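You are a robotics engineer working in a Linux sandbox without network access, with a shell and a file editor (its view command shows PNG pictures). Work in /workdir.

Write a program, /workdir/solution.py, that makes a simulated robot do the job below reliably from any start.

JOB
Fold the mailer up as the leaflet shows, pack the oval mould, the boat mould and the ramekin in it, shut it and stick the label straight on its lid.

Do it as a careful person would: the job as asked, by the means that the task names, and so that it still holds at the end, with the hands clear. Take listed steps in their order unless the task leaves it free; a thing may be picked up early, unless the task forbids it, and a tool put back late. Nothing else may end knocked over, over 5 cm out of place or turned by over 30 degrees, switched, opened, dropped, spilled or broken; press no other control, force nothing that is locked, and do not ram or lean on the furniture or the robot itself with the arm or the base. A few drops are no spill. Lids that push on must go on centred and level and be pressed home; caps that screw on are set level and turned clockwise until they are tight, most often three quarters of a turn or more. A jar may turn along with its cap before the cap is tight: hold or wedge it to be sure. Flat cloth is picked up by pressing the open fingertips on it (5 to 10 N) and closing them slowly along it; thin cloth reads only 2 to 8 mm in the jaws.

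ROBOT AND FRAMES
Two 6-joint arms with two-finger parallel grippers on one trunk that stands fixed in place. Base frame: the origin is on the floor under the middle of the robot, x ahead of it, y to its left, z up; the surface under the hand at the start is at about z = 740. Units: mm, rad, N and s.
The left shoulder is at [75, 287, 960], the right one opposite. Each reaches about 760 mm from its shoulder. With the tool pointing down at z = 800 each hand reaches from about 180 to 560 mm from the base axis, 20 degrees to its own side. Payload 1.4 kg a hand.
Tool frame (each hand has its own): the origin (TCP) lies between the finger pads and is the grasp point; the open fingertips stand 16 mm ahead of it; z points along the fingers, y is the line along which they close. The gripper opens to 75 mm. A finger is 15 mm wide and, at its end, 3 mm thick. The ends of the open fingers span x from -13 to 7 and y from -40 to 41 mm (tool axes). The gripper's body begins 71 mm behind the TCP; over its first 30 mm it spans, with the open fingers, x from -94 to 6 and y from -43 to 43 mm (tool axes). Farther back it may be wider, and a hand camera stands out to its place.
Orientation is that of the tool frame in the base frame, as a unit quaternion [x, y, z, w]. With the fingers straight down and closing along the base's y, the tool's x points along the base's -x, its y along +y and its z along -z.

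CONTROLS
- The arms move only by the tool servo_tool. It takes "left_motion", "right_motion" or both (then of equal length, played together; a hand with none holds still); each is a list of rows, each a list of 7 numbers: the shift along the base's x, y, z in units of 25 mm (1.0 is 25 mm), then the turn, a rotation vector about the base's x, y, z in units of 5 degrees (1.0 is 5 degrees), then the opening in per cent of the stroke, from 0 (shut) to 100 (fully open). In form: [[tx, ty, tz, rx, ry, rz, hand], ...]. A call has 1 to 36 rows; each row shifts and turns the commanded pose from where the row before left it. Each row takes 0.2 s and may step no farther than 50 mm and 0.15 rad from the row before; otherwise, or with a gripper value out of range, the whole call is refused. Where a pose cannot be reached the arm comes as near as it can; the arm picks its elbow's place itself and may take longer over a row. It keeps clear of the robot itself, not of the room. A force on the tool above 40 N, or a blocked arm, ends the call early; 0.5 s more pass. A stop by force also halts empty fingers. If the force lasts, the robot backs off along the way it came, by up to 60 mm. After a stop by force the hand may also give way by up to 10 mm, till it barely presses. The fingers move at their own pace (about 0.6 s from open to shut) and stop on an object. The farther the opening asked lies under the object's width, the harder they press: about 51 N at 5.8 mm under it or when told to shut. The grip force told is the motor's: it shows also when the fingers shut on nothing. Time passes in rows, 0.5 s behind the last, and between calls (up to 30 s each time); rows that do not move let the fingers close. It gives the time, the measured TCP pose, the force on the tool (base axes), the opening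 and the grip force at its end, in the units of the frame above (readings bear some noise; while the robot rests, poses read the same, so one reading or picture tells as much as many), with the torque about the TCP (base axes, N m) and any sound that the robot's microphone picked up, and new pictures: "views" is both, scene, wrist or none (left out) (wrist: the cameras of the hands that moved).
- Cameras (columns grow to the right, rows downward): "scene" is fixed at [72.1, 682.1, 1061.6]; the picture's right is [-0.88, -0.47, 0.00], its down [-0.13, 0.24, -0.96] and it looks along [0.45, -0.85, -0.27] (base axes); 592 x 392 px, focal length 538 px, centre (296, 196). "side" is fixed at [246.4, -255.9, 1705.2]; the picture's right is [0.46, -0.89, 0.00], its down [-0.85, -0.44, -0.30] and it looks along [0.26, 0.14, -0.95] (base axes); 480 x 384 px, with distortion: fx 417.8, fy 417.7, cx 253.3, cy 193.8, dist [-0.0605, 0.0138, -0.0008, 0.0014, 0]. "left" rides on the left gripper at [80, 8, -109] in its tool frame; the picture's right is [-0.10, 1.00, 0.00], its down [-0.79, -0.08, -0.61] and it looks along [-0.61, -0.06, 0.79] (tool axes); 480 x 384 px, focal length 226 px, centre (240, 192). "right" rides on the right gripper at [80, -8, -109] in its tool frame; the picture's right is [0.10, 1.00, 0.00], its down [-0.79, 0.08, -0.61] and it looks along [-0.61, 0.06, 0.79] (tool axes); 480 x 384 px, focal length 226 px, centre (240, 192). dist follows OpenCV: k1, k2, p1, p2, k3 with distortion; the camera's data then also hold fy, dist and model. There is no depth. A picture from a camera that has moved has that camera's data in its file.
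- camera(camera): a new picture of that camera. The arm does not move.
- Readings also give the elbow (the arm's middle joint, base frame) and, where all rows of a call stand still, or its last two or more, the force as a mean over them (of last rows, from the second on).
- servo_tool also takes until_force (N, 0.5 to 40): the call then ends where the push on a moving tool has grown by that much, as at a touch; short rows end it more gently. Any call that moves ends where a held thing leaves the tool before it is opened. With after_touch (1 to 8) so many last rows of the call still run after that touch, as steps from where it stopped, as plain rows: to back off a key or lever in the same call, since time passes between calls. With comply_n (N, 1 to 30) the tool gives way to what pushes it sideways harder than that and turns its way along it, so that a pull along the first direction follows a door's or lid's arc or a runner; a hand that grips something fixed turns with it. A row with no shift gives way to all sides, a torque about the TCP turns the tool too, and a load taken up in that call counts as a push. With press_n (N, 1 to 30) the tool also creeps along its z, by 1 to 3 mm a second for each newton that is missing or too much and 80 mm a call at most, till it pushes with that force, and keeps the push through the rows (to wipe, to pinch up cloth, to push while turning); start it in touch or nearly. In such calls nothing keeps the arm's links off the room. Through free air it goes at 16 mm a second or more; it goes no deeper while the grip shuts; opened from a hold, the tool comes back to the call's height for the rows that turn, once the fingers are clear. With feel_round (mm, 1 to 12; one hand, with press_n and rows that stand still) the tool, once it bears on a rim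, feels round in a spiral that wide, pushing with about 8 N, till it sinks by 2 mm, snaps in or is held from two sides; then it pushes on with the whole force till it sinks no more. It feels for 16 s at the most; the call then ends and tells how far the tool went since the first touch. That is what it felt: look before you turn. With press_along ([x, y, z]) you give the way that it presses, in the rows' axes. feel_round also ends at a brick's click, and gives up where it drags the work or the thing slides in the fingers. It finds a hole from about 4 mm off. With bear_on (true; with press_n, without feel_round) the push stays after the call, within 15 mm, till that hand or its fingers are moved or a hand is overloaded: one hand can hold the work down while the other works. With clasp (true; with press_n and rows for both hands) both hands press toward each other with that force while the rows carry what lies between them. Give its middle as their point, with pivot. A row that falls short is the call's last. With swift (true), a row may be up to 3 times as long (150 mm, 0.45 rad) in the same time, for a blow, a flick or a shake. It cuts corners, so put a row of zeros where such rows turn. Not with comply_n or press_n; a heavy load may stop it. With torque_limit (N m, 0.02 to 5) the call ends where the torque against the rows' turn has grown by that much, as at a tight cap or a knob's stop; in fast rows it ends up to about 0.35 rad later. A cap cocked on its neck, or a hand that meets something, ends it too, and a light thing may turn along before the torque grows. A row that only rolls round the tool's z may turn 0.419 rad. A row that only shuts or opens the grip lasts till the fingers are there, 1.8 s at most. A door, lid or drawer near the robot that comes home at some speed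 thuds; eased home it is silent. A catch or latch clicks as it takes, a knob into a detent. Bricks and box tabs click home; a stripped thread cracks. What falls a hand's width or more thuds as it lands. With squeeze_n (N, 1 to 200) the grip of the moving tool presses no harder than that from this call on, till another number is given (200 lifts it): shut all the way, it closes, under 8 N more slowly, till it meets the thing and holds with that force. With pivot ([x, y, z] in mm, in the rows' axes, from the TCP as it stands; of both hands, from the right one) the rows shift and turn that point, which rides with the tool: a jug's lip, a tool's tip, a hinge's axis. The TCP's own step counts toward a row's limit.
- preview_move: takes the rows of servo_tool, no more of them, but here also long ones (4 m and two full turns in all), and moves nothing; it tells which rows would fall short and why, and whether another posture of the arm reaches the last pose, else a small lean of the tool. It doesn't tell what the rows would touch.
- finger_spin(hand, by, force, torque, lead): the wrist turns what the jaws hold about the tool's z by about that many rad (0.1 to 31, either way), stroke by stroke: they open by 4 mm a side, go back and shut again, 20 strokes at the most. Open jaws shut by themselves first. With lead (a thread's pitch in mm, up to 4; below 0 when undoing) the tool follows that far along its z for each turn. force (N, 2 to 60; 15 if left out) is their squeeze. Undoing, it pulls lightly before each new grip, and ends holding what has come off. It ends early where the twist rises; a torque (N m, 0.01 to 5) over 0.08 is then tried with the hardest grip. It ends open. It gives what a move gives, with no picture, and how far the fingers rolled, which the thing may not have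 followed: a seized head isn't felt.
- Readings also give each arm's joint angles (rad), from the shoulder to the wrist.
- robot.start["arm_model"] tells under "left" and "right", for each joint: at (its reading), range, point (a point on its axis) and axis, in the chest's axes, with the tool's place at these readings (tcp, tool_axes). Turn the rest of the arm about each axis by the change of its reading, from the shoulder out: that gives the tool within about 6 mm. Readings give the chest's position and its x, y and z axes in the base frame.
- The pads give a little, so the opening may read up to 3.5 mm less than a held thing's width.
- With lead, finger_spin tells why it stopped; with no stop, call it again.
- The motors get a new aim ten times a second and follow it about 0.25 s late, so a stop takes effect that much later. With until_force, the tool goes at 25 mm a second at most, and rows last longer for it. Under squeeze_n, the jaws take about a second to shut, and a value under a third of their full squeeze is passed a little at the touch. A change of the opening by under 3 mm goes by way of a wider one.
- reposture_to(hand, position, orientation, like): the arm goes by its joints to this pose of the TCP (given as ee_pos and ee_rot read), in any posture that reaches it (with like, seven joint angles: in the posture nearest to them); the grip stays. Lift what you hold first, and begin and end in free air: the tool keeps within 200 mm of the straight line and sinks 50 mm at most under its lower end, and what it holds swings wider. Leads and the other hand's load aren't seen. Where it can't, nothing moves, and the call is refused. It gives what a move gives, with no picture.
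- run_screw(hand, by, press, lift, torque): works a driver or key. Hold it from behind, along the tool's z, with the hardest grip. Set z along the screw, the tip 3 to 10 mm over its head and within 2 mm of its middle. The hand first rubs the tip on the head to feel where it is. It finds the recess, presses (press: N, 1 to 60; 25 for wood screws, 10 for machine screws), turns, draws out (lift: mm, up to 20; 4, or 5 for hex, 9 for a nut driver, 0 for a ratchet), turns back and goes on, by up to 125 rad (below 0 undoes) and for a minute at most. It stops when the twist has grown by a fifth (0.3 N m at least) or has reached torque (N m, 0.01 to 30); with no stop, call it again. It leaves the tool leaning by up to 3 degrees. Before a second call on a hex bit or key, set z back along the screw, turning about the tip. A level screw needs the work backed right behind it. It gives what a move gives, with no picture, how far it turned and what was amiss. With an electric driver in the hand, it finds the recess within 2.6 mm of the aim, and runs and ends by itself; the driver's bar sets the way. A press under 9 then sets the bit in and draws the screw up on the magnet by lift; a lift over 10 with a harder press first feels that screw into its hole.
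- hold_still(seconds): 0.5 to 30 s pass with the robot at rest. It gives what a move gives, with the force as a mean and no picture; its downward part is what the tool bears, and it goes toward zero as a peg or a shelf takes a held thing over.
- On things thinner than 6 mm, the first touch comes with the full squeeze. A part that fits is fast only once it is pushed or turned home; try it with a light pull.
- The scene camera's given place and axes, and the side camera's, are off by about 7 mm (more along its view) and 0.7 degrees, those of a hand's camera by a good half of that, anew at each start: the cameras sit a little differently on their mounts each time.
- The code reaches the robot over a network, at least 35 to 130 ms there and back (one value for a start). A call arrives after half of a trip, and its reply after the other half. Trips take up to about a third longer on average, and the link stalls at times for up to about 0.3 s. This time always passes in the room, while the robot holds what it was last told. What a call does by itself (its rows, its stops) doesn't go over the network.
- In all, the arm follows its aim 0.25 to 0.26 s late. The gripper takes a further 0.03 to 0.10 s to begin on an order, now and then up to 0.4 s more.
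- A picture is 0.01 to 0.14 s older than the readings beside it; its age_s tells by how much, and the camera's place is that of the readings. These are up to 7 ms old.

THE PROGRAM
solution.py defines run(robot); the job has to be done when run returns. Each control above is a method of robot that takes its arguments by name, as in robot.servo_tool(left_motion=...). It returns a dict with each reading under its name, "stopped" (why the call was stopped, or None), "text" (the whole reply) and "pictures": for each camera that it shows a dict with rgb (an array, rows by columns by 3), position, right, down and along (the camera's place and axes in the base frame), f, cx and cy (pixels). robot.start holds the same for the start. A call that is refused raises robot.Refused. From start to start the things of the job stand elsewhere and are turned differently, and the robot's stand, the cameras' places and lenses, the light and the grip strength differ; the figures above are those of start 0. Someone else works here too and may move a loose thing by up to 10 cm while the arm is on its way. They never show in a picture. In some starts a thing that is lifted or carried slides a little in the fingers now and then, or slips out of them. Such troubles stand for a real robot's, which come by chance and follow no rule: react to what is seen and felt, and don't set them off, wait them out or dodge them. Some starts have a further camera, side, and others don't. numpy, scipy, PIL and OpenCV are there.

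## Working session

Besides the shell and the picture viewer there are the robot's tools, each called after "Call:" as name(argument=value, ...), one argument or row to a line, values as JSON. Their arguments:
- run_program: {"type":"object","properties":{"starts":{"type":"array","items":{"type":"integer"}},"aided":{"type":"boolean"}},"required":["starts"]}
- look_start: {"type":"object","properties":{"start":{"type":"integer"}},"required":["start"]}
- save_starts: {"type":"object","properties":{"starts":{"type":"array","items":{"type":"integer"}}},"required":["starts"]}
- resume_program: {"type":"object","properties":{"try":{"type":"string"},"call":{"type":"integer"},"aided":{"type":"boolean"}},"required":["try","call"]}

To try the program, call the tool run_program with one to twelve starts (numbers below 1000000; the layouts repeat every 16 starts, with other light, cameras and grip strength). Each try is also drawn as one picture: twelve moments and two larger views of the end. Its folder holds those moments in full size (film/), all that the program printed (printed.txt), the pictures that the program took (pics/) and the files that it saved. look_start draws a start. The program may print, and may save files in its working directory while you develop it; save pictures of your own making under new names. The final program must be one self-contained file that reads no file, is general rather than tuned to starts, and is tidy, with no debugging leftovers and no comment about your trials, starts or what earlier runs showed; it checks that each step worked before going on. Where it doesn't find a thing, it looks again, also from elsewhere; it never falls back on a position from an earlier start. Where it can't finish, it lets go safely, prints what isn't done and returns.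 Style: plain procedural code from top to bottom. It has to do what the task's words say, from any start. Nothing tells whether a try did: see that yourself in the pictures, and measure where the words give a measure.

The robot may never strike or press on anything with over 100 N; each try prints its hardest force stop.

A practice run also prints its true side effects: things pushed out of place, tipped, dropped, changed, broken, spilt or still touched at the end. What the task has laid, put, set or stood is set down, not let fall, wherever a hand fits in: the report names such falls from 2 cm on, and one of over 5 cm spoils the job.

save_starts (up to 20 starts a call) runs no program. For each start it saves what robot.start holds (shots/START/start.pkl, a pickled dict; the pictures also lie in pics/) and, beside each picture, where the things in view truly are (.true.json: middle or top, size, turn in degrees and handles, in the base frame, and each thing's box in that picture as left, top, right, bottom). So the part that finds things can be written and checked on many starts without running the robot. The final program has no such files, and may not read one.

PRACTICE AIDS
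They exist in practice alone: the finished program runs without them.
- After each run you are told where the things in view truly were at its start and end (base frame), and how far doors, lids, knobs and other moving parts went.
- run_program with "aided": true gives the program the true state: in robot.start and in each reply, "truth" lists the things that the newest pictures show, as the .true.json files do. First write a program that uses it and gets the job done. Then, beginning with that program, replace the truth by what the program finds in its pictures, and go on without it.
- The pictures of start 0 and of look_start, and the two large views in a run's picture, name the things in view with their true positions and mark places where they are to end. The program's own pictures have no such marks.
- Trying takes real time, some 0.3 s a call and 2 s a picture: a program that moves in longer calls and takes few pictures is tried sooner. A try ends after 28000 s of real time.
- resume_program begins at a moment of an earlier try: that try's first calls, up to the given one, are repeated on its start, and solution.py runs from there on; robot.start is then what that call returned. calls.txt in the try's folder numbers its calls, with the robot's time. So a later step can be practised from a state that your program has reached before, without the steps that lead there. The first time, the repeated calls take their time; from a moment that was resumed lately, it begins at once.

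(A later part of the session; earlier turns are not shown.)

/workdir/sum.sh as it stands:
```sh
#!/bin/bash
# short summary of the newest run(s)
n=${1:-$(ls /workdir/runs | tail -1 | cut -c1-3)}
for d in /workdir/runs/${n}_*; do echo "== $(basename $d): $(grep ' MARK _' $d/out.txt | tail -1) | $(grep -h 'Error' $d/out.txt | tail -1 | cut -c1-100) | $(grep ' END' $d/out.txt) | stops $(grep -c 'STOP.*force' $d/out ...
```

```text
truly, at the start (base frame, mm): mailer middle [403.0, -59.0, 741.0], turned -123.0 degrees; oval mould middle [344.0, -502.0, 749.0], turned 21.0 degrees; mailer inside top [406.0, -61.0, 743.0], turned -123.0 degrees; boat mould middle [375.0, 155.0, 748.0], turned -144.0 degrees; ramekin middle [597.0, 59.0, 751.0], turned 32.0 degrees; label middle [503.0, -471.0, 815.0], turned -82.0 degrees; mailer front wall middle [336.0, -15.0, 741.0], turned to 0.0 degrees (shut 90.0, open 0.0); mailer left front ear middle [396.0, 74.0, 741.0], turned to -0.0 degrees (shut 90.0, open 0.0); mailer right inner wall middle [304.0, -210.0, 741.0], turned to -0.0 degrees (shut 90.0, open 0.0); mailer right wall top middle [321.0, -184.0, 741.0], turned to -0.0 degrees (shut 90.0, open 0.0); mailer right front ear middle [278.0, -105.0, 741.0], turned to -0.0 degrees (shut 90.0, open 0.0); mailer right outer wall middle [339.0, -157.0, 741.0], turned to -0.0 degrees (shut 90.0, open 0.0); mailer right back ear middle [410.0, -192.0, 741.0], turned to 0.0 degrees (shut 90.0, open 0.0); mailer left outer wall middle [467.0, 40.0, 741.0], turned to -0.0 degrees (shut 90.0, open 0.0); plain silver cup middle [318.0, 250.0, 753.0], turned -128.0 degrees; mailer right lid wing middle [483.0, -228.0, 741.0], turned to 0.0 degrees (shut 90.0, open 0.0)
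truly, at the end (base frame, mm): mailer middle [392.0, -40.0, 741.0], turned -92.0 degrees; oval mould middle [391.0, 4.0, 752.0], turned 96.0 degrees; mailer inside top [396.0, -40.0, 743.0], turned -92.0 degrees; boat mould middle [390.0, -90.0, 751.0], turned -104.0 degrees; ramekin middle [408.0, -49.0, 754.0], turned -88.0 degrees; label middle [393.0, -58.0, 799.0], turned -96.0 degrees; mailer right wall top middle [389.0, -125.0, 800.0], turned to 81.9 degrees (shut 90.0, open 0.0); plain silver cup middle [318.0, 250.0, 753.0], turned -128.0 degrees; fluted gold cup middle [394.0, 250.0, 753.0], turned -128.0 degrees; mailer right front ear middle [357.0, -124.0, 771.0], turned to 89.4 degrees (shut 90.0, open 0.0); mailer right outer wall middle [389.0, -129.0, 771.0], turned to 89.6 degrees (shut 90.0, open 0.0); plain silver cup middle [318.0, 325.0, 753.0], turned -141.0 degrees; mailer right lid wing middle [390.0, -116.0, 777.0], turned to 93.7 degrees (shut 90.0, open 0.0); mailer right inner wall middle [389.0, -122.0, 772.0], turned to 97.3 degrees (shut 90.0, open 0.0); fluted gold cup middle [394.0, 325.0, 753.0], turned -141.0 degrees; mailer right back ear middle [417.0, -127.0, 769.0], turned to 89.5 degrees (shut 90.0, open 0.0)
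truly, parts that move: mailer front wall turns from 90 (shut) to 0 (open) degrees: 0 at the start, 0 to 160.9 on the way, 84.9 at the end; mailer left front ear turns from 90 (shut) to 0 (open) degrees: -0 at the start, -77.3 to 164.6 on the way, 89.4 at the end; mailer right inner wall turns from 90 (shut) to 0 (open) degrees: -0 at the start, -0.1 to 112.1 on the way, 97.3 at the end; mailer right wall top turns from 90 (shut) to 0 (open) degrees: -0 at the start, -0 to 98.1 on the way, 81.9 at the end; mailer right front ear turns from 90 (shut) to 0 (open) degrees: -0 at the start, -77.3 to 165.4 on the way, 89.4 at the end; mailer right outer wall turns from 90 (shut) to 0 (open) degrees: -0 at the start, -0 to 90.4 on the way, 89.6 at the end; mailer right back ear turns from 90 (shut) to 0 (open) degrees: 0 at the start, -50.3 to 172 on the way, 89.5 at the end; mailer left outer wall turns from 90 (shut) to 0 (open) degrees: -0 at the start, -0.2 to 90.5 on the way, 89.5 at the end

start 36: the program ran to its end; ended at 1355 s after 815 calls; force stops 1, the hardest at 40 N; side effects: none; picture: runs/103_start36/film.png
truly, at the start (base frame, mm): mailer middle [435.0, 0.0, 741.0], turned -70.0 degrees; oval mould middle [453.0, -289.0, 749.0], turned 83.0 degrees; mailer inside top [439.0, 2.0, 743.0], turned -70.0 degrees; boat mould middle [370.0, 246.0, 748.0], turned 138.0 degrees; ramekin middle [561.0, 153.0, 754.0], turned -17.0 degrees; label middle [568.0, -385.0, 815.0], turned -93.0 degrees; mailer left front ear middle [324.0, 74.0, 741.0], turned to -0.0 degrees (shut 90.0, open 0.0); mailer left outer wall middle [394.0, 111.0, 741.0], turned to 0.0 degrees (shut 90.0, open 0.0); mailer left wall top middle [383.0,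 141.0, 741.0], turned to 0.0 degrees (shut 90.0, open 0.0); mailer left inner wall middle [372.0, 170.0, 741.0], turned to 0.0 degrees (shut 90.0, open 0.0); mailer front wall middle [360.0, -27.0, 741.0], turned to -0.0 degrees (shut 90.0, open 0.0); mailer left back ear middle [472.0, 128.0, 741.0], turned to 0.0 degrees (shut 90.0, open 0.0); mailer right front ear middle [398.0, -128.0, 741.0], turned to -0.0 degrees (shut 90.0, open 0.0); mailer back wall middle [511.0, 28.0, 741.0], turned to -0.0 degrees (shut 90.0, open 0.0); mailer right outer wall middle [476.0, -110.0, 741.0], turned to -0.0 degrees (shut 90.0, open 0.0); mailer right wall top middle [487.0, -140.0, 741.0], turned to -0.0 degrees (shut 90.0, open 0.0)
truly, at the end (base frame, mm): mailer middle [376.0, -7.0, 741.0], turned -82.0 degrees; oval mould middle [367.0, 38.0, 752.0], turned 109.0 degrees; mailer inside top [380.0, -6.0, 743.0], turned -82.0 degrees; boat mould middle [379.0, -54.0, 751.0], turned 73.0 degrees; ramekin middle [391.0, -12.0, 754.0], turned -175.0 degrees; label middle [377.0, -22.0, 799.0], turned -85.0 degrees; mailer right wall top middle [388.0, -91.0, 800.0], turned to 87.7 degrees (shut 90.0, open 0.0); mailer right front ear middle [357.0, -95.0, 771.0], turned to 89.4 degrees (shut 90.0, open 0.0); mailer right outer wall middle [389.0, -94.0, 771.0], turned to 89.5 degrees (shut 90.0, open 0.0); mailer right inner wall middle [388.0, -87.0, 772.0], turned to 91.6 degrees (shut 90.0, open 0.0); mailer right lid wing middle [388.0, -82.0, 776.0], turned to 92.5 degrees (shut 90.0, open 0.0); mailer left wall top middle [365.0, 78.0, 799.0], turned to 94.3 degrees (shut 90.0, open 0.0); mailer right back ear middle [416.0, -87.0, 769.0], turned to 89.4 degrees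 (shut 90.0, open 0.0); plain silver cup middle [368.0, 350.0, 753.0], turned -128.0 degrees; mailer left outer wall middle [364.0, 81.0, 771.0], turned to 89.5 degrees (shut 90.0, open 0.0); mailer left front ear middle [334.0, 73.0, 771.0], turned to 89.4 degrees (shut 90.0, open 0.0)
truly, parts that move: mailer left front ear turns from 90 (shut) to 0 (open) degrees: -0 at the start, -78.6 to 164.6 on the way, 89.4 at the end; mailer left outer wall turns from 90 (shut) to 0 (open) degrees: 0 at the start, -0.2 to 90.4 on the way, 89.5 at the end; mailer left wall top turns from 90 (shut) to 0 (open) degrees: 0 at the start, 0 to 98.4 on the way, 94.3 at the end; mailer left inner wall turns from 90 (shut) to 0 (open) degrees: 0 at the start, -0.1 to 110.8 on the way, 84.9 at the end; mailer front wall turns from 90 (shut) to 0 (open) degrees: -0 at the start, -0.1 to 161.3 on the way, 84.9 at the end; mailer left back ear turns from 90 (shut) to 0 (open) degrees: 0 at the start, -54.9 to 172 on the way, 89.5 at the end; mailer right front ear turns from 90 (shut) to 0 (open) degrees: -0 at the start, -78.6 to 162.5 on the way, 89.4 at the end; mailer back wall turns from 90 (shut) to 0 (open) degrees: -0 at the start, -0 to 162.2 on the way, 91.2 at the end

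start 37: the program ran to its end; ended at 1254 s after 703 calls; force stops 1, the hardest at 40 N; side effects: none; picture: runs/103_start37/film.png
truly, at the start (base frame, mm): mailer middle [389.0, -88.0, 741.0], turned -85.0 degrees; oval mould middle [327.0, -413.0, 749.0], turned -169.0 degrees; mailer inside top [393.0, -88.0, 743.0], turned -85.0 degrees; boat mould middle [542.0, 178.0, 748.0], turned 101.0 degrees; ramekin middle [571.0, 95.0, 751.0], turned 87.0 degrees; label middle [509.0, -400.0, 815.0], turned -118.0 degrees; mailer right front ear middle [319.0, -202.0, 741.0], turned to -0.0 degrees (shut 90.0, open 0.0); plain silver cup middle [318.0, 375.0, 753.0], turned -141.0 degrees; plain silver cup middle [318.0, 450.0, 753.0], turned -154.0 degrees; mailer right outer wall middle [399.0, -205.0, 741.0], turned to -0.0 degrees (shut 90.0, open 0.0); mailer right wall top middle [401.0, -237.0, 741.0], turned to -0.0 degrees (shut 90.0, open 0.0); mailer right inner wall middle [404.0, -269.0, 741.0], turned to -0.0 degrees (shut 90.0, open 0.0); fluted gold cup middle [394.0, 375.0, 753.0], turned -141.0 degrees; fluted gold cup middle [394.0, 450.0, 753.0], turned -154.0 degrees; plain silver cup middle [318.0, 300.0, 753.0], turned -128.0 degrees; mailer front wall middle [309.0, -95.0, 741.0], turned to 0.0 degrees (shut 90.0, open 0.0)
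truly, at the end (base frame, mm): mailer middle [396.0, -34.0, 741.0], turned -89.0 degrees; oval mould middle [392.0, 11.0, 752.0], turned -76.0 degrees; mailer inside top [400.0, -34.0, 743.0], turned -89.0 degrees; boat mould middle [392.0, -79.0, 751.0], turned 76.0 degrees; ramekin middle [412.0, -39.0, 754.0], turned -92.0 degrees; label middle [389.0, -52.0, 799.0], turned -93.0 degrees; mailer right wall top middle [397.0, -119.0, 800.0], turned to 81.8 degrees (shut 90.0, open 0.0); mailer right front ear middle [366.0, -120.0, 771.0], turned to 89.4 degrees (shut 90.0, open 0.0); plain silver cup middle [318.0, 300.0, 753.0], turned -128.0 degrees; mailer right outer wall middle [397.0, -123.0, 771.0], turned to 89.6 degrees (shut 90.0, open 0.0); mailer right inner wall middle [397.0, -116.0, 772.0], turned to 97.4 degrees (shut 90.0, open 0.0); mailer right lid wing middle [398.0, -110.0, 776.0], turned to 92.6 degrees (shut 90.0, open 0.0); fluted gold cup middle [394.0, 300.0, 753.0], turned -128.0 degrees; plain silver cup middle [318.0, 375.0, 753.0], turned -141.0 degrees; mailer left wall top middle [395.0, 51.0, 799.0], turned to 94.2 degrees (shut 90.0, open 0.0); mailer lid middle [396.0, -34.0, 797.0], turned to 91.2 degrees (shut 90.0, open 0.0)
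truly, parts that move: mailer right front ear turns from 90 (shut) to 0 (open) degrees: -0 at the start, -73.3 to 162.8 on the way, 89.4 at the end; mailer right outer wall turns from 90 (shut) to 0 (open) degrees: -0 at the start, -0 to 90.4 on the way, 89.6 at the end; mailer right wall top turns from 90 (shut) to 0 (open) degrees: -0 at the start, -0 to 98.6 on the way, 81.8 at the end; mailer right inner wall turns from 90 (shut) to 0 (open) degrees: -0 at the start, -0 to 108.3 on the way, 97.4 at the end; mailer front wall turns from 90 (shut) to 0 (open) degrees: 0 at the start, 0 to 159.8 on the way, 85 at the end; mailer left inner wall turns from 90 (shut) to 0 (open) degrees: -0 at the start, -0.1 to 109.6 on the way, 85.1 at the end; mailer left wall top turns from 90 (shut) to 0 (open) degrees: -0 at the start, -0 to 97.7 on the way, 94.2 at the end; mailer left front ear turns from 90 (shut) to 0 (open) degrees: -0 at the start, -73.3 to 165.3 on the way, 89.4 at the end

start 38: the program ran to its end; ended at 1251 s after 733 calls; force stops 0; side effects: none; picture: runs/103_start38/film.png
truly, at the start (base frame, mm): mailer middle [393.0, -22.0, 741.0], turned -92.0 degrees; oval mould middle [298.0, -469.0, 749.0], turned -139.0 degrees; mailer inside top [397.0, -22.0, 743.0], turned -92.0 degrees; boat mould middle [447.0, 225.0, 748.0], turned 81.0 degrees; ramekin middle [594.0, 95.0, 753.0], turned -46.0 degrees; label middle [503.0, -381.0, 815.0], turned -74.0 degrees; fluted gold cup middle [394.0, 450.0, 753.0], turned -154.0 degrees; plain silver cup middle [318.0, 450.0, 753.0], turned -154.0 degrees; fluted gold cup middle [394.0, 525.0, 753.0], turned -167.0 degrees; plain silver cup middle [318.0, 525.0, 753.0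], turned -167.0 degrees; mailer right inner wall middle [386.0, -203.0, 741.0], turned to 0.0 degrees (shut 90.0, open 0.0); mailer right wall top middle [387.0, -171.0, 741.0], turned to 0.0 degrees (shut 90.0, open 0.0); mailer right outer wall middle [388.0, -139.0, 741.0], turned to -0.0 degrees (shut 90.0, open 0.0); fluted gold cup middle [394.0, 375.0, 753.0], turned -141.0 degrees; plain silver cup middle [318.0, 375.0, 753.0], turned -141.0 degrees; mailer right front ear middle [310.0, -126.0, 741.0], turned to -0.0 degrees (shut 90.0, open 0.0)
truly, at the end (base frame, mm): mailer middle [398.0, -40.0, 741.0], turned -91.0 degrees; oval mould middle [394.0, 6.0, 752.0], turned -80.0 degrees; mailer inside top [402.0, -40.0, 743.0], turned -91.0 degrees; boat mould middle [394.0, -89.0, 751.0], turned 76.0 degrees; ramekin middle [415.0, -49.0, 754.0], turned 177.0 degrees; label middle [400.0, -58.0, 799.0], turned -92.0 degrees; mailer right wall top middle [397.0, -125.0, 800.0], turned to 81.4 degrees (shut 90.0, open 0.0); mailer right front ear middle [366.0, -124.0, 771.0], turned to 89.4 degrees (shut 90.0, open 0.0); mailer right outer wall middle [397.0, -128.0, 771.0], turned to 89.6 degrees (shut 90.0, open 0.0); mailer right inner wall middle [397.0, -121.0, 772.0], turned to 97.8 degrees (shut 90.0, open 0.0); mailer right lid wing middle [398.0, -116.0, 776.0], turned to 91.9 degrees (shut 90.0, open 0.0); plain silver cup middle [318.0, 300.0, 753.0], turned -128.0 degrees; mailer right back ear middle [425.0, -125.0, 769.0], turned to 89.5 degrees (shut 90.0, open 0.0); fluted gold cup middle [394.0, 300.0, 753.0], turned -128.0 degrees; mailer lid middle [398.0, -40.0, 797.0], turned to 91.3 degrees (shut 90.0, open 0.0); plain silver cup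 middle [318.0, 375.0, 753.0], turned -141.0 degrees
truly, parts that move: mailer right inner wall turns from 90 (shut) to 0 (open) degrees: 0 at the start, 0 to 108.6 on the way, 97.8 at the end; mailer right wall top turns from 90 (shut) to 0 (open) degrees: 0 at the start, 0 to 98.7 on the way, 81.4 at the end; mailer right outer wall turns from 90 (shut) to 0 (open) degrees: -0 at the start, -0.1 to 90.4 on the way, 89.6 at the end; mailer right front ear turns from 90 (shut) to 0 (open) degrees: -0 at the start, -73.6 to 164.4 on the way, 89.4 at the end; mailer left front ear turns from 90 (shut) to 0 (open) degrees: -0 at the start, -73.6 to 164.2 on the way, 89.4 at the end; mailer left inner wall turns from 90 (shut) to 0 (open) degrees: -0 at the start, -0.1 to 107.7 on the way, 85 at the end; mailer left wall top turns from 90 (shut) to 0 (open) degrees: -0 at the start, -0 to 98.1 on the way, 94.3 at the end; mailer left outer wall turns from 90 (shut) to 0 (open) degrees: -0 at the start, -0.2 to 90.4 on the way, 89.5 at the end

start 39: the program ran to its end; ended at 1158 s after 673 calls; force stops 0; side effects: none; picture: runs/103_start39/film.png
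truly, at the start (base frame, mm): mailer middle [430.0, -10.0, 741.0], turned -94.0 degrees; oval mould middle [424.0, -350.0, 749.0], turned 65.0 degrees; mailer inside top [434.0, -10.0, 743.0], turned -94.0 degrees; boat mould middle [415.0, 253.0, 748.0], turned -109.0 degrees; ramekin middle [595.0, 158.0, 751.0], turned -118.0 degrees; label middle [545.0, -293.0, 815.0], turned -79.0 degrees; plain silver cup middle [368.0, 425.0, 753.0], turned -141.0 degrees; plain silver cup middle [368.0, 500.0, 753.0], turned -154.0 degrees; mailer right front ear middle [342.0, -111.0, 741.0], turned to -0.0 degrees (shut 90.0, open 0.0); plain silver cup middle [368.0, 350.0, 753.0], turned -128.0 degrees; plain silver cup middle [368.0, 575.0, 753.0], turned -167.0 degrees; mailer right wall top middle [418.0, -159.0, 741.0], turned to -0.0 degrees (shut 90.0, open 0.0); mailer right inner wall middle [416.0, -191.0, 741.0], turned to -0.0 degrees (shut 90.0, open 0.0); mailer right outer wall middle [421.0, -127.0, 741.0], turned to -0.0 degrees (shut 90.0, open 0.0); fluted gold cup middle [444.0, 425.0, 753.0], turned -141.0 degrees; fluted gold cup middle [444.0, 500.0, 753.0], turned -154.0 degrees
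truly, at the end (base frame, mm): mailer middle [203.0, -6.0, 47.0], turned -96.0 degrees; oval mould middle [223.0, 42.0, 58.0], turned 103.0 degrees; mailer inside top [207.0, -7.0, 49.0], turned -96.0 degrees; boat mould middle [211.0, -50.0, 57.0], turned -115.0 degrees; ramekin middle [229.0, -10.0, 60.0], turned 107.0 degrees; label middle [545.0, -293.0, 815.0], turned -79.0 degrees; plain silver cup middle [368.0, 350.0, 753.0], turned -128.0 degrees; fluted gold cup middle [444.0, 350.0, 753.0], turned -128.0 degrees; plain silver cup middle [368.0, 425.0, 753.0], turned -141.0 degrees; fluted gold cup middle [444.0, 425.0, 753.0], turned -141.0 degrees; plain silver cup middle [368.0, 500.0, 753.0], turned -154.0 degrees; fluted gold cup middle [444.0, 500.0, 753.0], turned -154.0 degrees; plain silver cup middle [368.0, 575.0, 753.0], turned -167.0 degrees; label feeder middle [589.0, -285.0, 777.0], turned -79.0 degrees; cone drip cover middle [590.0, 495.0, 759.0], turned 180.0 degrees; fluted gold cup middle [444.0, 575.0, 753.0], turned -167.0 degrees
truly, parts that move: mailer right front ear turns from 90 (shut) to 0 (open) degrees: -0 at the start, -78.8 to 164.8 on the way, 89.4 at the end; mailer right wall top turns from 90 (shut) to 0 (open) degrees: -0 at the start, -0 to 99 on the way, 85.8 at the end; mailer right inner wall turns from 90 (shut) to 0 (open) degrees: -0 at the start, -0 to 106.1 on the way, 93.5 at the end; mailer right outer wall turns from 90 (shut) to 0 (open) degrees: -0 at the start, -0 to 90.4 on the way, 89.5 at the end; mailer left front ear turns from 90 (shut) to 0 (open) degrees: -0 at the start, -78.8 to 164.6 on the way, 89.4 at the end; mailer left wall top turns from 90 (shut) to 0 (open) degrees: -0 at the start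, -0 to 98.9 on the way, 89 at the end; mailer left inner wall turns from 90 (shut) to 0 (open) degrees: -0 at the start, -0.1 to 111.9 on the way, 90.3 at the end; mailer left outer wall turns from 90 (shut) to 0 (open) degrees: -0 at the start, -0.2 to 90.4 on the way, 89.5 at the end

start 40: the program ran to its end; ended at 1397 s after 790 calls; force stops 1, the hardest at 40 N; side effects: none; picture: runs/103_start40/film.png
truly, at the start (base frame, mm): mailer middle [275.0, -117.0, 741.0], turned -90.0 degrees; oval mould middle [281.0, -426.0, 749.0], turned -66.0 degrees; mailer inside top [279.0, -117.0, 743.0], turned -90.0 degrees; boat mould middle [511.0, 170.0, 748.0], turned 128.0 degrees; ramekin middle [419.0, 116.0, 751.0], turned -2.0 degrees; label middle [448.0, -364.0, 815.0], turned -71.0 degrees; plain silver cup middle [268.0, 375.0, 753.0], turned -141.0 degrees; fluted gold cup middle [344.0, 375.0, 753.0], turned -141.0 degrees; plain silver cup middle [268.0, 450.0, 753.0], turned -154.0 degrees; fluted gold cup middle [344.0, 450.0, 753.0], turned -154.0 degrees; plain silver cup middle [268.0, 300.0, 753.0], turned -128.0 degrees; fluted gold cup middle [344.0, 300.0, 753.0], turned -128.0 degrees; plain silver cup middle [268.0, 525.0, 753.0], turned -167.0 degrees; fluted gold cup middle [344.0, 525.0, 753.0], turned -167.0 degrees; cone drip cover middle [490.0, 445.0, 759.0], turned 180.0 degrees; mailer right inner wall middle [276.0, -298.0, 741.0], turned to -0.0 degrees (shut 90.0, open 0.0)
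truly, at the end (base frame, mm): mailer middle [381.0, -38.0, 741.0], turned -93.0 degrees; oval mould middle [377.0, 10.0, 752.0], turned -85.0 degrees; mailer inside top [385.0, -39.0, 743.0], turned -93.0 degrees; boat mould middle [371.0, -83.0, 751.0], turned 65.0 degrees; ramekin middle [391.0, -46.0, 754.0], turned -176.0 degrees; label middle [373.0, -60.0, 800.0], turned -95.0 degrees; mailer right wall top middle [376.0, -124.0, 800.0], turned to 89.0 degrees (shut 90.0, open 0.0); mailer right front ear middle [344.0, -122.0, 771.0], turned to 89.4 degrees (shut 90.0, open 0.0); mailer right outer wall middle [376.0, -127.0, 771.0], turned to 89.5 degrees (shut 90.0, open 0.0); mailer right lid wing middle [377.0, -115.0, 777.0], turned to 92.0 degrees (shut 90.0, open 0.0); mailer right inner wall middle [376.0, -120.0, 771.0], turned to 90.3 degrees (shut 90.0, open 0.0); fluted gold cup middle [344.0, 300.0, 753.0], turned -128.0 degrees; mailer right back ear middle [404.0, -125.0, 769.0], turned to 89.4 degrees (shut 90.0, open 0.0); plain silver cup middle [268.0, 300.0, 753.0], turned -128.0 degrees; mailer lid middle [381.0, -38.0, 798.0], turned to 90.2 degrees (shut 90.0, open 0.0); mailer left wall top middle [385.0, 47.0, 799.0], turned to 94.0 degrees (shut 90.0, open 0.0)
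truly, parts that move: mailer right inner wall turns from 90 (shut) to 0 (open) degrees: -0 at the start, -0 to 109.2 on the way, 90.3 at the end; mailer right outer wall turns from 90 (shut) to 0 (open) degrees: -0 at the start, -0 to 90.3 on the way, 89.5 at the end; mailer right wall top turns from 90 (shut) to 0 (open) degrees: -0 at the start, -0 to 97.6 on the way, 89 at the end; mailer right front ear turns from 90 (shut) to 0 (open) degrees: -0 at the start, -74.5 to 164.1 on the way, 89.4 at the end; mailer right back ear turns from 90 (shut) to 0 (open) degrees: 0 at the start, -78.8 to 130.6 on the way, 89.4 at the end; mailer left inner wall turns from 90 (shut) to 0 (open) degrees: -0 at the start, -0.1 to 109.5 on the way, 85.2 at the end; mailer left wall top turns from 90 (shut) to 0 (open) degrees: -0 at the start, -0 to 99.2 on the way, 94 at the end; mailer front wall turns from 90 (shut) to 0 (open) degrees: -0 at the start, -0 to 160.2 on the way, 84.9 at the end

start 41: the program ran to its end; ended at 1280 s after 737 calls; force stops 0; side effects: none; picture: runs/103_start41/film.png
truly, at the start (base frame, mm): mailer middle [419.0, -167.0, 741.0], turned -55.0 degrees; oval mould middle [400.0, -396.0, 749.0], turned -60.0 degrees; mailer inside top [422.0, -165.0, 743.0], turned -55.0 degrees; boat mould middle [394.0, 113.0, 748.0], turned -74.0 degrees; ramekin middle [522.0, 109.0, 751.0], turned -141.0 degrees; label middle [581.0, -469.0, 815.0], turned -108.0 degrees; mailer left inner wall middle [315.0, -18.0, 741.0], turned to -0.0 degrees (shut 90.0, open 0.0); mailer left wall top middle [333.0, -44.0, 741.0], turned to -0.0 degrees (shut 90.0, open 0.0); mailer left outer wall middle [352.0, -70.0, 741.0],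 turned to -0.0 degrees (shut 90.0, open 0.0); mailer left front ear middle [292.0, -124.0, 741.0], turned to -0.0 degrees (shut 90.0, open 0.0); mailer left back ear middle [423.0, -34.0, 741.0], turned to 0.0 degrees (shut 90.0, open 0.0); mailer front wall middle [353.0, -213.0, 741.0], turned to 0.0 degrees (shut 90.0, open 0.0); mailer right front ear middle [415.0, -300.0, 741.0], turned to -0.0 degrees (shut 90.0, open 0.0); mailer left lid wing middle [494.0, 5.0, 741.0], turned to 0.0 degrees (shut 90.0, open 0.0); mailer back wall middle [485.0, -121.0, 741.0], turned to -0.0 degrees (shut 90.0, open 0.0); mailer right outer wall middle [486.0, -264.0, 741.0], turned to -0.0 degrees (shut 90.0, open 0.0)
truly, at the end (base frame, mm): mailer middle [387.0, -56.0, 741.0], turned -89.0 degrees; oval mould middle [379.0, -11.0, 752.0], turned -78.0 degrees; mailer inside top [391.0, -56.0, 743.0], turned -89.0 degrees; ramekin middle [396.0, -63.0, 754.0], turned 171.0 degrees; label middle [384.0, -76.0, 799.0], turned -92.0 degrees; mailer right wall top middle [389.0, -141.0, 800.0], turned to 87.6 degrees (shut 90.0, open 0.0); plain silver cup middle [368.0, 250.0, 753.0], turned -128.0 degrees; mailer right front ear middle [357.0, -141.0, 771.0], turned to 89.4 degrees (shut 90.0, open 0.0); mailer right outer wall middle [389.0, -144.0, 771.0], turned to 89.5 degrees (shut 90.0, open 0.0); mailer right lid wing middle [390.0, -132.0, 776.0], turned to 92.1 degrees (shut 90.0, open 0.0); mailer right inner wall middle [389.0, -137.0, 772.0], turned to 91.7 degrees (shut 90.0, open 0.0); plain silver cup middle [368.0, 325.0, 753.0], turned -141.0 degrees; mailer right back ear middle [417.0, -140.0, 769.0], turned to 89.5 degrees (shut 90.0, open 0.0);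 fluted gold cup middle [444.0, 250.0, 753.0], turned -128.0 degrees; mailer lid middle [388.0, -56.0, 797.0], turned to 91.3 degrees (shut 90.0, open 0.0); fluted gold cup middle [444.0, 325.0, 753.0], turned -141.0 degrees
truly, parts that move: mailer left inner wall turns from 90 (shut) to 0 (open) degrees: -0 at the start, -0.1 to 109 on the way, 95.1 at the end; mailer left wall top turns from 90 (shut) to 0 (open) degrees: -0 at the start, -0 to 98.9 on the way, 84.2 at the end; mailer left outer wall turns from 90 (shut) to 0 (open) degrees: -0 at the start, -0.2 to 90.5 on the way, 89.5 at the end; mailer left front ear turns from 90 (shut) to 0 (open) degrees: -0 at the start, -76.6 to 165 on the way, 89.4 at the end; mailer left back ear turns from 90 (shut) to 0 (open) degrees: 0 at the start, -43.1 to 172 on the way, 89.5 at the end; mailer front wall turns from 90 (shut) to 0 (open) degrees: 0 at the start, 0 to 160.8 on the way, 84.2 at the end; mailer right front ear turns from 90 (shut) to 0 (open) degrees: -0 at the start, -76.6 to 164.9 on the way, 89.4 at the end; mailer left lid wing turns from 90 (shut) to 0 (open) degrees: 0 at the start, 0 to 172 on the way, 93.7 at the end

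start 42: the program ran to its end; ended at 1173 s after 656 calls; force stops 0; side effects: none; picture: runs/103_start42/film.png
truly, at the start (base frame, mm): mailer middle [479.0, 9.0, 741.0], turned -100.0 degrees; oval mould middle [430.0, -268.0, 749.0], turned 3.0 degrees; mailer inside top [483.0, 8.0, 743.0], turned -100.0 degrees; boat mould middle [490.0, 304.0, 748.0], turned -69.0 degrees; ramekin middle [614.0, 239.0, 751.0], turned 30.0 degrees; label middle [553.0, -331.0, 815.0], turned -79.0 degrees; mailer right front ear middle [383.0, -83.0, 741.0], turned to -0.0 degrees (shut 90.0, open 0.0); plain silver cup middle [418.0, 475.0, 753.0], turned -141.0 degrees; plain silver cup middle [418.0, 400.0, 753.0], turned -128.0 degrees; mailer front wall middle [400.0, 23.0, 741.0], turned to 0.0 degrees (shut 90.0, open 0.0); plain silver cup middle [418.0, 550.0, 753.0], turned -154.0 degrees; mailer right outer wall middle [459.0, -107.0, 741.0], turned to -0.0 degrees (shut 90.0, open 0.0); mailer right wall top middle [453.0, -139.0, 741.0], turned to -0.0 degrees (shut 90.0, open 0.0); mailer right inner wall middle [448.0, -170.0, 741.0], turned to -0.0 degrees (shut 90.0, open 0.0); plain silver cup middle [418.0, 625.0, 753.0], turned -167.0 degrees; fluted gold cup middle [494.0, 475.0, 753.0], turned -141.0 degrees
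truly, at the end (base frame, mm): mailer middle [412.0, 0.0, 741.0], turned -90.0 degrees; oval mould middle [408.0, 45.0, 752.0], turned 102.0 degrees; mailer inside top [416.0, 0.0, 743.0], turned -90.0 degrees; boat mould middle [406.0, -48.0, 751.0], turned -102.0 degrees; ramekin middle [426.0, -9.0, 754.0], turned -60.0 degrees; label middle [412.0, -19.0, 799.0], turned -93.0 degrees; mailer right wall top middle [412.0, -85.0, 800.0], turned to 87.0 degrees (shut 90.0, open 0.0); mailer right front ear middle [380.0, -85.0, 771.0], turned to 89.4 degrees (shut 90.0, open 0.0); mailer left wall top middle [413.0, 85.0, 799.0], turned to 93.8 degrees (shut 90.0, open 0.0); mailer right outer wall middle [412.0, -89.0, 771.0], turned to 89.5 degrees (shut 90.0, open 0.0); mailer left front ear middle [381.0, 85.0, 771.0], turned to 89.4 degrees (shut 90.0, open 0.0); mailer right inner wall middle [412.0, -82.0, 772.0], turned to 92.3 degrees (shut 90.0, open 0.0); mailer right lid wing middle [413.0, -76.0, 776.0], turned to 92.6 degrees (shut 90.0, open 0.0); mailer left outer wall middle [413.0, 88.0, 771.0], turned to 89.5 degrees (shut 90.0, open 0.0); mailer right back ear middle [440.0, -85.0, 769.0], turned to 89.5 degrees (shut 90.0, open 0.0); mailer left inner wall middle [413.0, 81.0, 771.0], turned to 85.5 degrees (shut 90.0, open 0.0)
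truly, parts that move: mailer right front ear turns from 90 (shut) to 0 (open) degrees: -0 at the start, -78.9 to 164.9 on the way, 89.4 at the end; mailer front wall turns from 90 (shut) to 0 (open) degrees: 0 at the start, 0 to 161.7 on the way, 84.7 at the end; mailer right outer wall turns from 90 (shut) to 0 (open) degrees: -0 at the start, -0 to 90.4 on the way, 89.5 at the end; mailer right wall top turns from 90 (shut) to 0 (open) degrees: -0 at the start, -0 to 99 on the way, 87 at the end; mailer right inner wall turns from 90 (shut) to 0 (open) degrees: -0 at the start, -0 to 107.1 on the way, 92.3 at the end; mailer left front ear turns from 90 (shut) to 0 (open) degrees: -0 at the start, -78.9 to 164.9 on the way, 89.4 at the end; mailer left outer wall turns from 90 (shut) to 0 (open) degrees: -0 at the start, -0.2 to 90.5 on the way, 89.5 at the end; mailer left wall top turns from 90 (shut) to 0 (open) degrees: -0 at the start, -0 to 99.4 on the way, 93.8 at the end

start 43: the program ran to its end; ended at 1153 s after 647 calls; force stops 0; side effects: none; picture: runs/103_start43/film.png
truly, at the start (base frame, mm): mailer middle [427.0, -25.0, 741.0], turned -90.0 degrees; oval mould middle [450.0, -374.0, 749.0], turned -26.0 degrees; mailer inside top [431.0, -25.0, 743.0], turned -90.0 degrees; boat mould middle [470.0, 304.0, 748.0], turned 167.0 degrees; ramekin middle [577.0, 300.0, 751.0], turned 129.0 degrees; label middle [524.0, -355.0, 815.0], turned -90.0 degrees; mailer left front ear middle [348.0, 83.0, 741.0], turned to -0.0 degrees (shut 90.0, open 0.0); mailer right front ear middle [348.0, -132.0, 741.0], turned to -0.0 degrees (shut 90.0, open 0.0); mailer front wall middle [347.0, -24.0, 741.0], turned to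 -0.0 degrees (shut 90.0, open 0.0); mailer left outer wall middle [427.0, 93.0, 741.0], turned to -0.0 degrees (shut 90.0, open 0.0); mailer left wall top middle [427.0, 125.0, 741.0], turned to -0.0 degrees (shut 90.0, open 0.0); mailer right outer wall middle [427.0, -142.0, 741.0], turned to -0.0 degrees (shut 90.0, open 0.0); mailer right wall top middle [427.0, -174.0, 741.0], turned to -0.0 degrees (shut 90.0, open 0.0); mailer left inner wall middle [427.0, 157.0, 741.0], turned to -0.0 degrees (shut 90.0, open 0.0); mailer right inner wall middle [427.0, -206.0, 741.0], turned to -0.0 degrees (shut 90.0, open 0.0); mailer left back ear middle [506.0, 83.0, 741.0], turned to 0.0 degrees (shut 90.0, open 0.0)
truly, at the end (base frame, mm): mailer middle [401.0, 6.0, 741.0], turned -89.0 degrees; oval mould middle [400.0, 52.0, 752.0], turned 102.0 degrees; mailer inside top [405.0, 6.0, 743.0], turned -89.0 degrees; boat mould middle [398.0, -43.0, 751.0], turned 78.0 degrees; ramekin middle [418.0, -2.0, 754.0], turned 32.0 degrees; label middle [402.0, -8.0, 799.0], turned -91.0 degrees; mailer right wall top middle [403.0, -79.0, 800.0], turned to 87.5 degrees (shut 90.0, open 0.0); mailer left wall top middle [399.0, 91.0, 799.0], turned to 94.3 degrees (shut 90.0, open 0.0); mailer right front ear middle [372.0, -80.0, 771.0], turned to 89.4 degrees (shut 90.0, open 0.0); mailer right outer wall middle [404.0, -82.0, 771.0], turned to 89.5 degrees (shut 90.0, open 0.0); mailer left front ear middle [368.0, 91.0, 771.0], turned to 89.4 degrees (shut 90.0, open 0.0); mailer right inner wall middle [403.0, -75.0, 772.0], turned to 91.8 degrees (shut 90.0, open 0.0); mailer right lid wing middle [404.0, -70.0, 776.0], turned to 92.2 degrees (shut 90.0, open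 0.0); mailer left outer wall middle [399.0, 95.0, 771.0], turned to 89.5 degrees (shut 90.0, open 0.0); mailer left lid wing middle [400.0, 82.0, 776.0], turned to 92.0 degrees (shut 90.0, open 0.0); mailer left inner wall middle [399.0, 88.0, 771.0], turned to 84.9 degrees (shut 90.0, open 0.0)
truly, parts that move: mailer left front ear turns from 90 (shut) to 0 (open) degrees: -0 at the start, -78.9 to 165.5 on the way, 89.4 at the end; mailer right front ear turns from 90 (shut) to 0 (open) degrees: -0 at the start, -78.9 to 164.8 on the way, 89.4 at the end; mailer front wall turns from 90 (shut) to 0 (open) degrees: -0 at the start, -0 to 161.7 on the way, 85 at the end; mailer left outer wall turns from 90 (shut) to 0 (open) degrees: -0 at the start, -0.2 to 90.5 on the way, 89.5 at the end; mailer left wall top turns from 90 (shut) to 0 (open) degrees: -0 at the start, -0 to 98.5 on the way, 94.3 at the end; mailer right outer wall turns from 90 (shut) to 0 (open) degrees: -0 at the start, -0 to 90.4 on the way, 89.5 at the end; mailer right wall top turns from 90 (shut) to 0 (open) degrees: -0 at the start, -0 to 99.3 on the way, 87.5 at the end; mailer left inner wall turns from 90 (shut) to 0 (open) degrees: -0 at the start, -0.1 to 108.8 on the way, 84.9 at the end
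```

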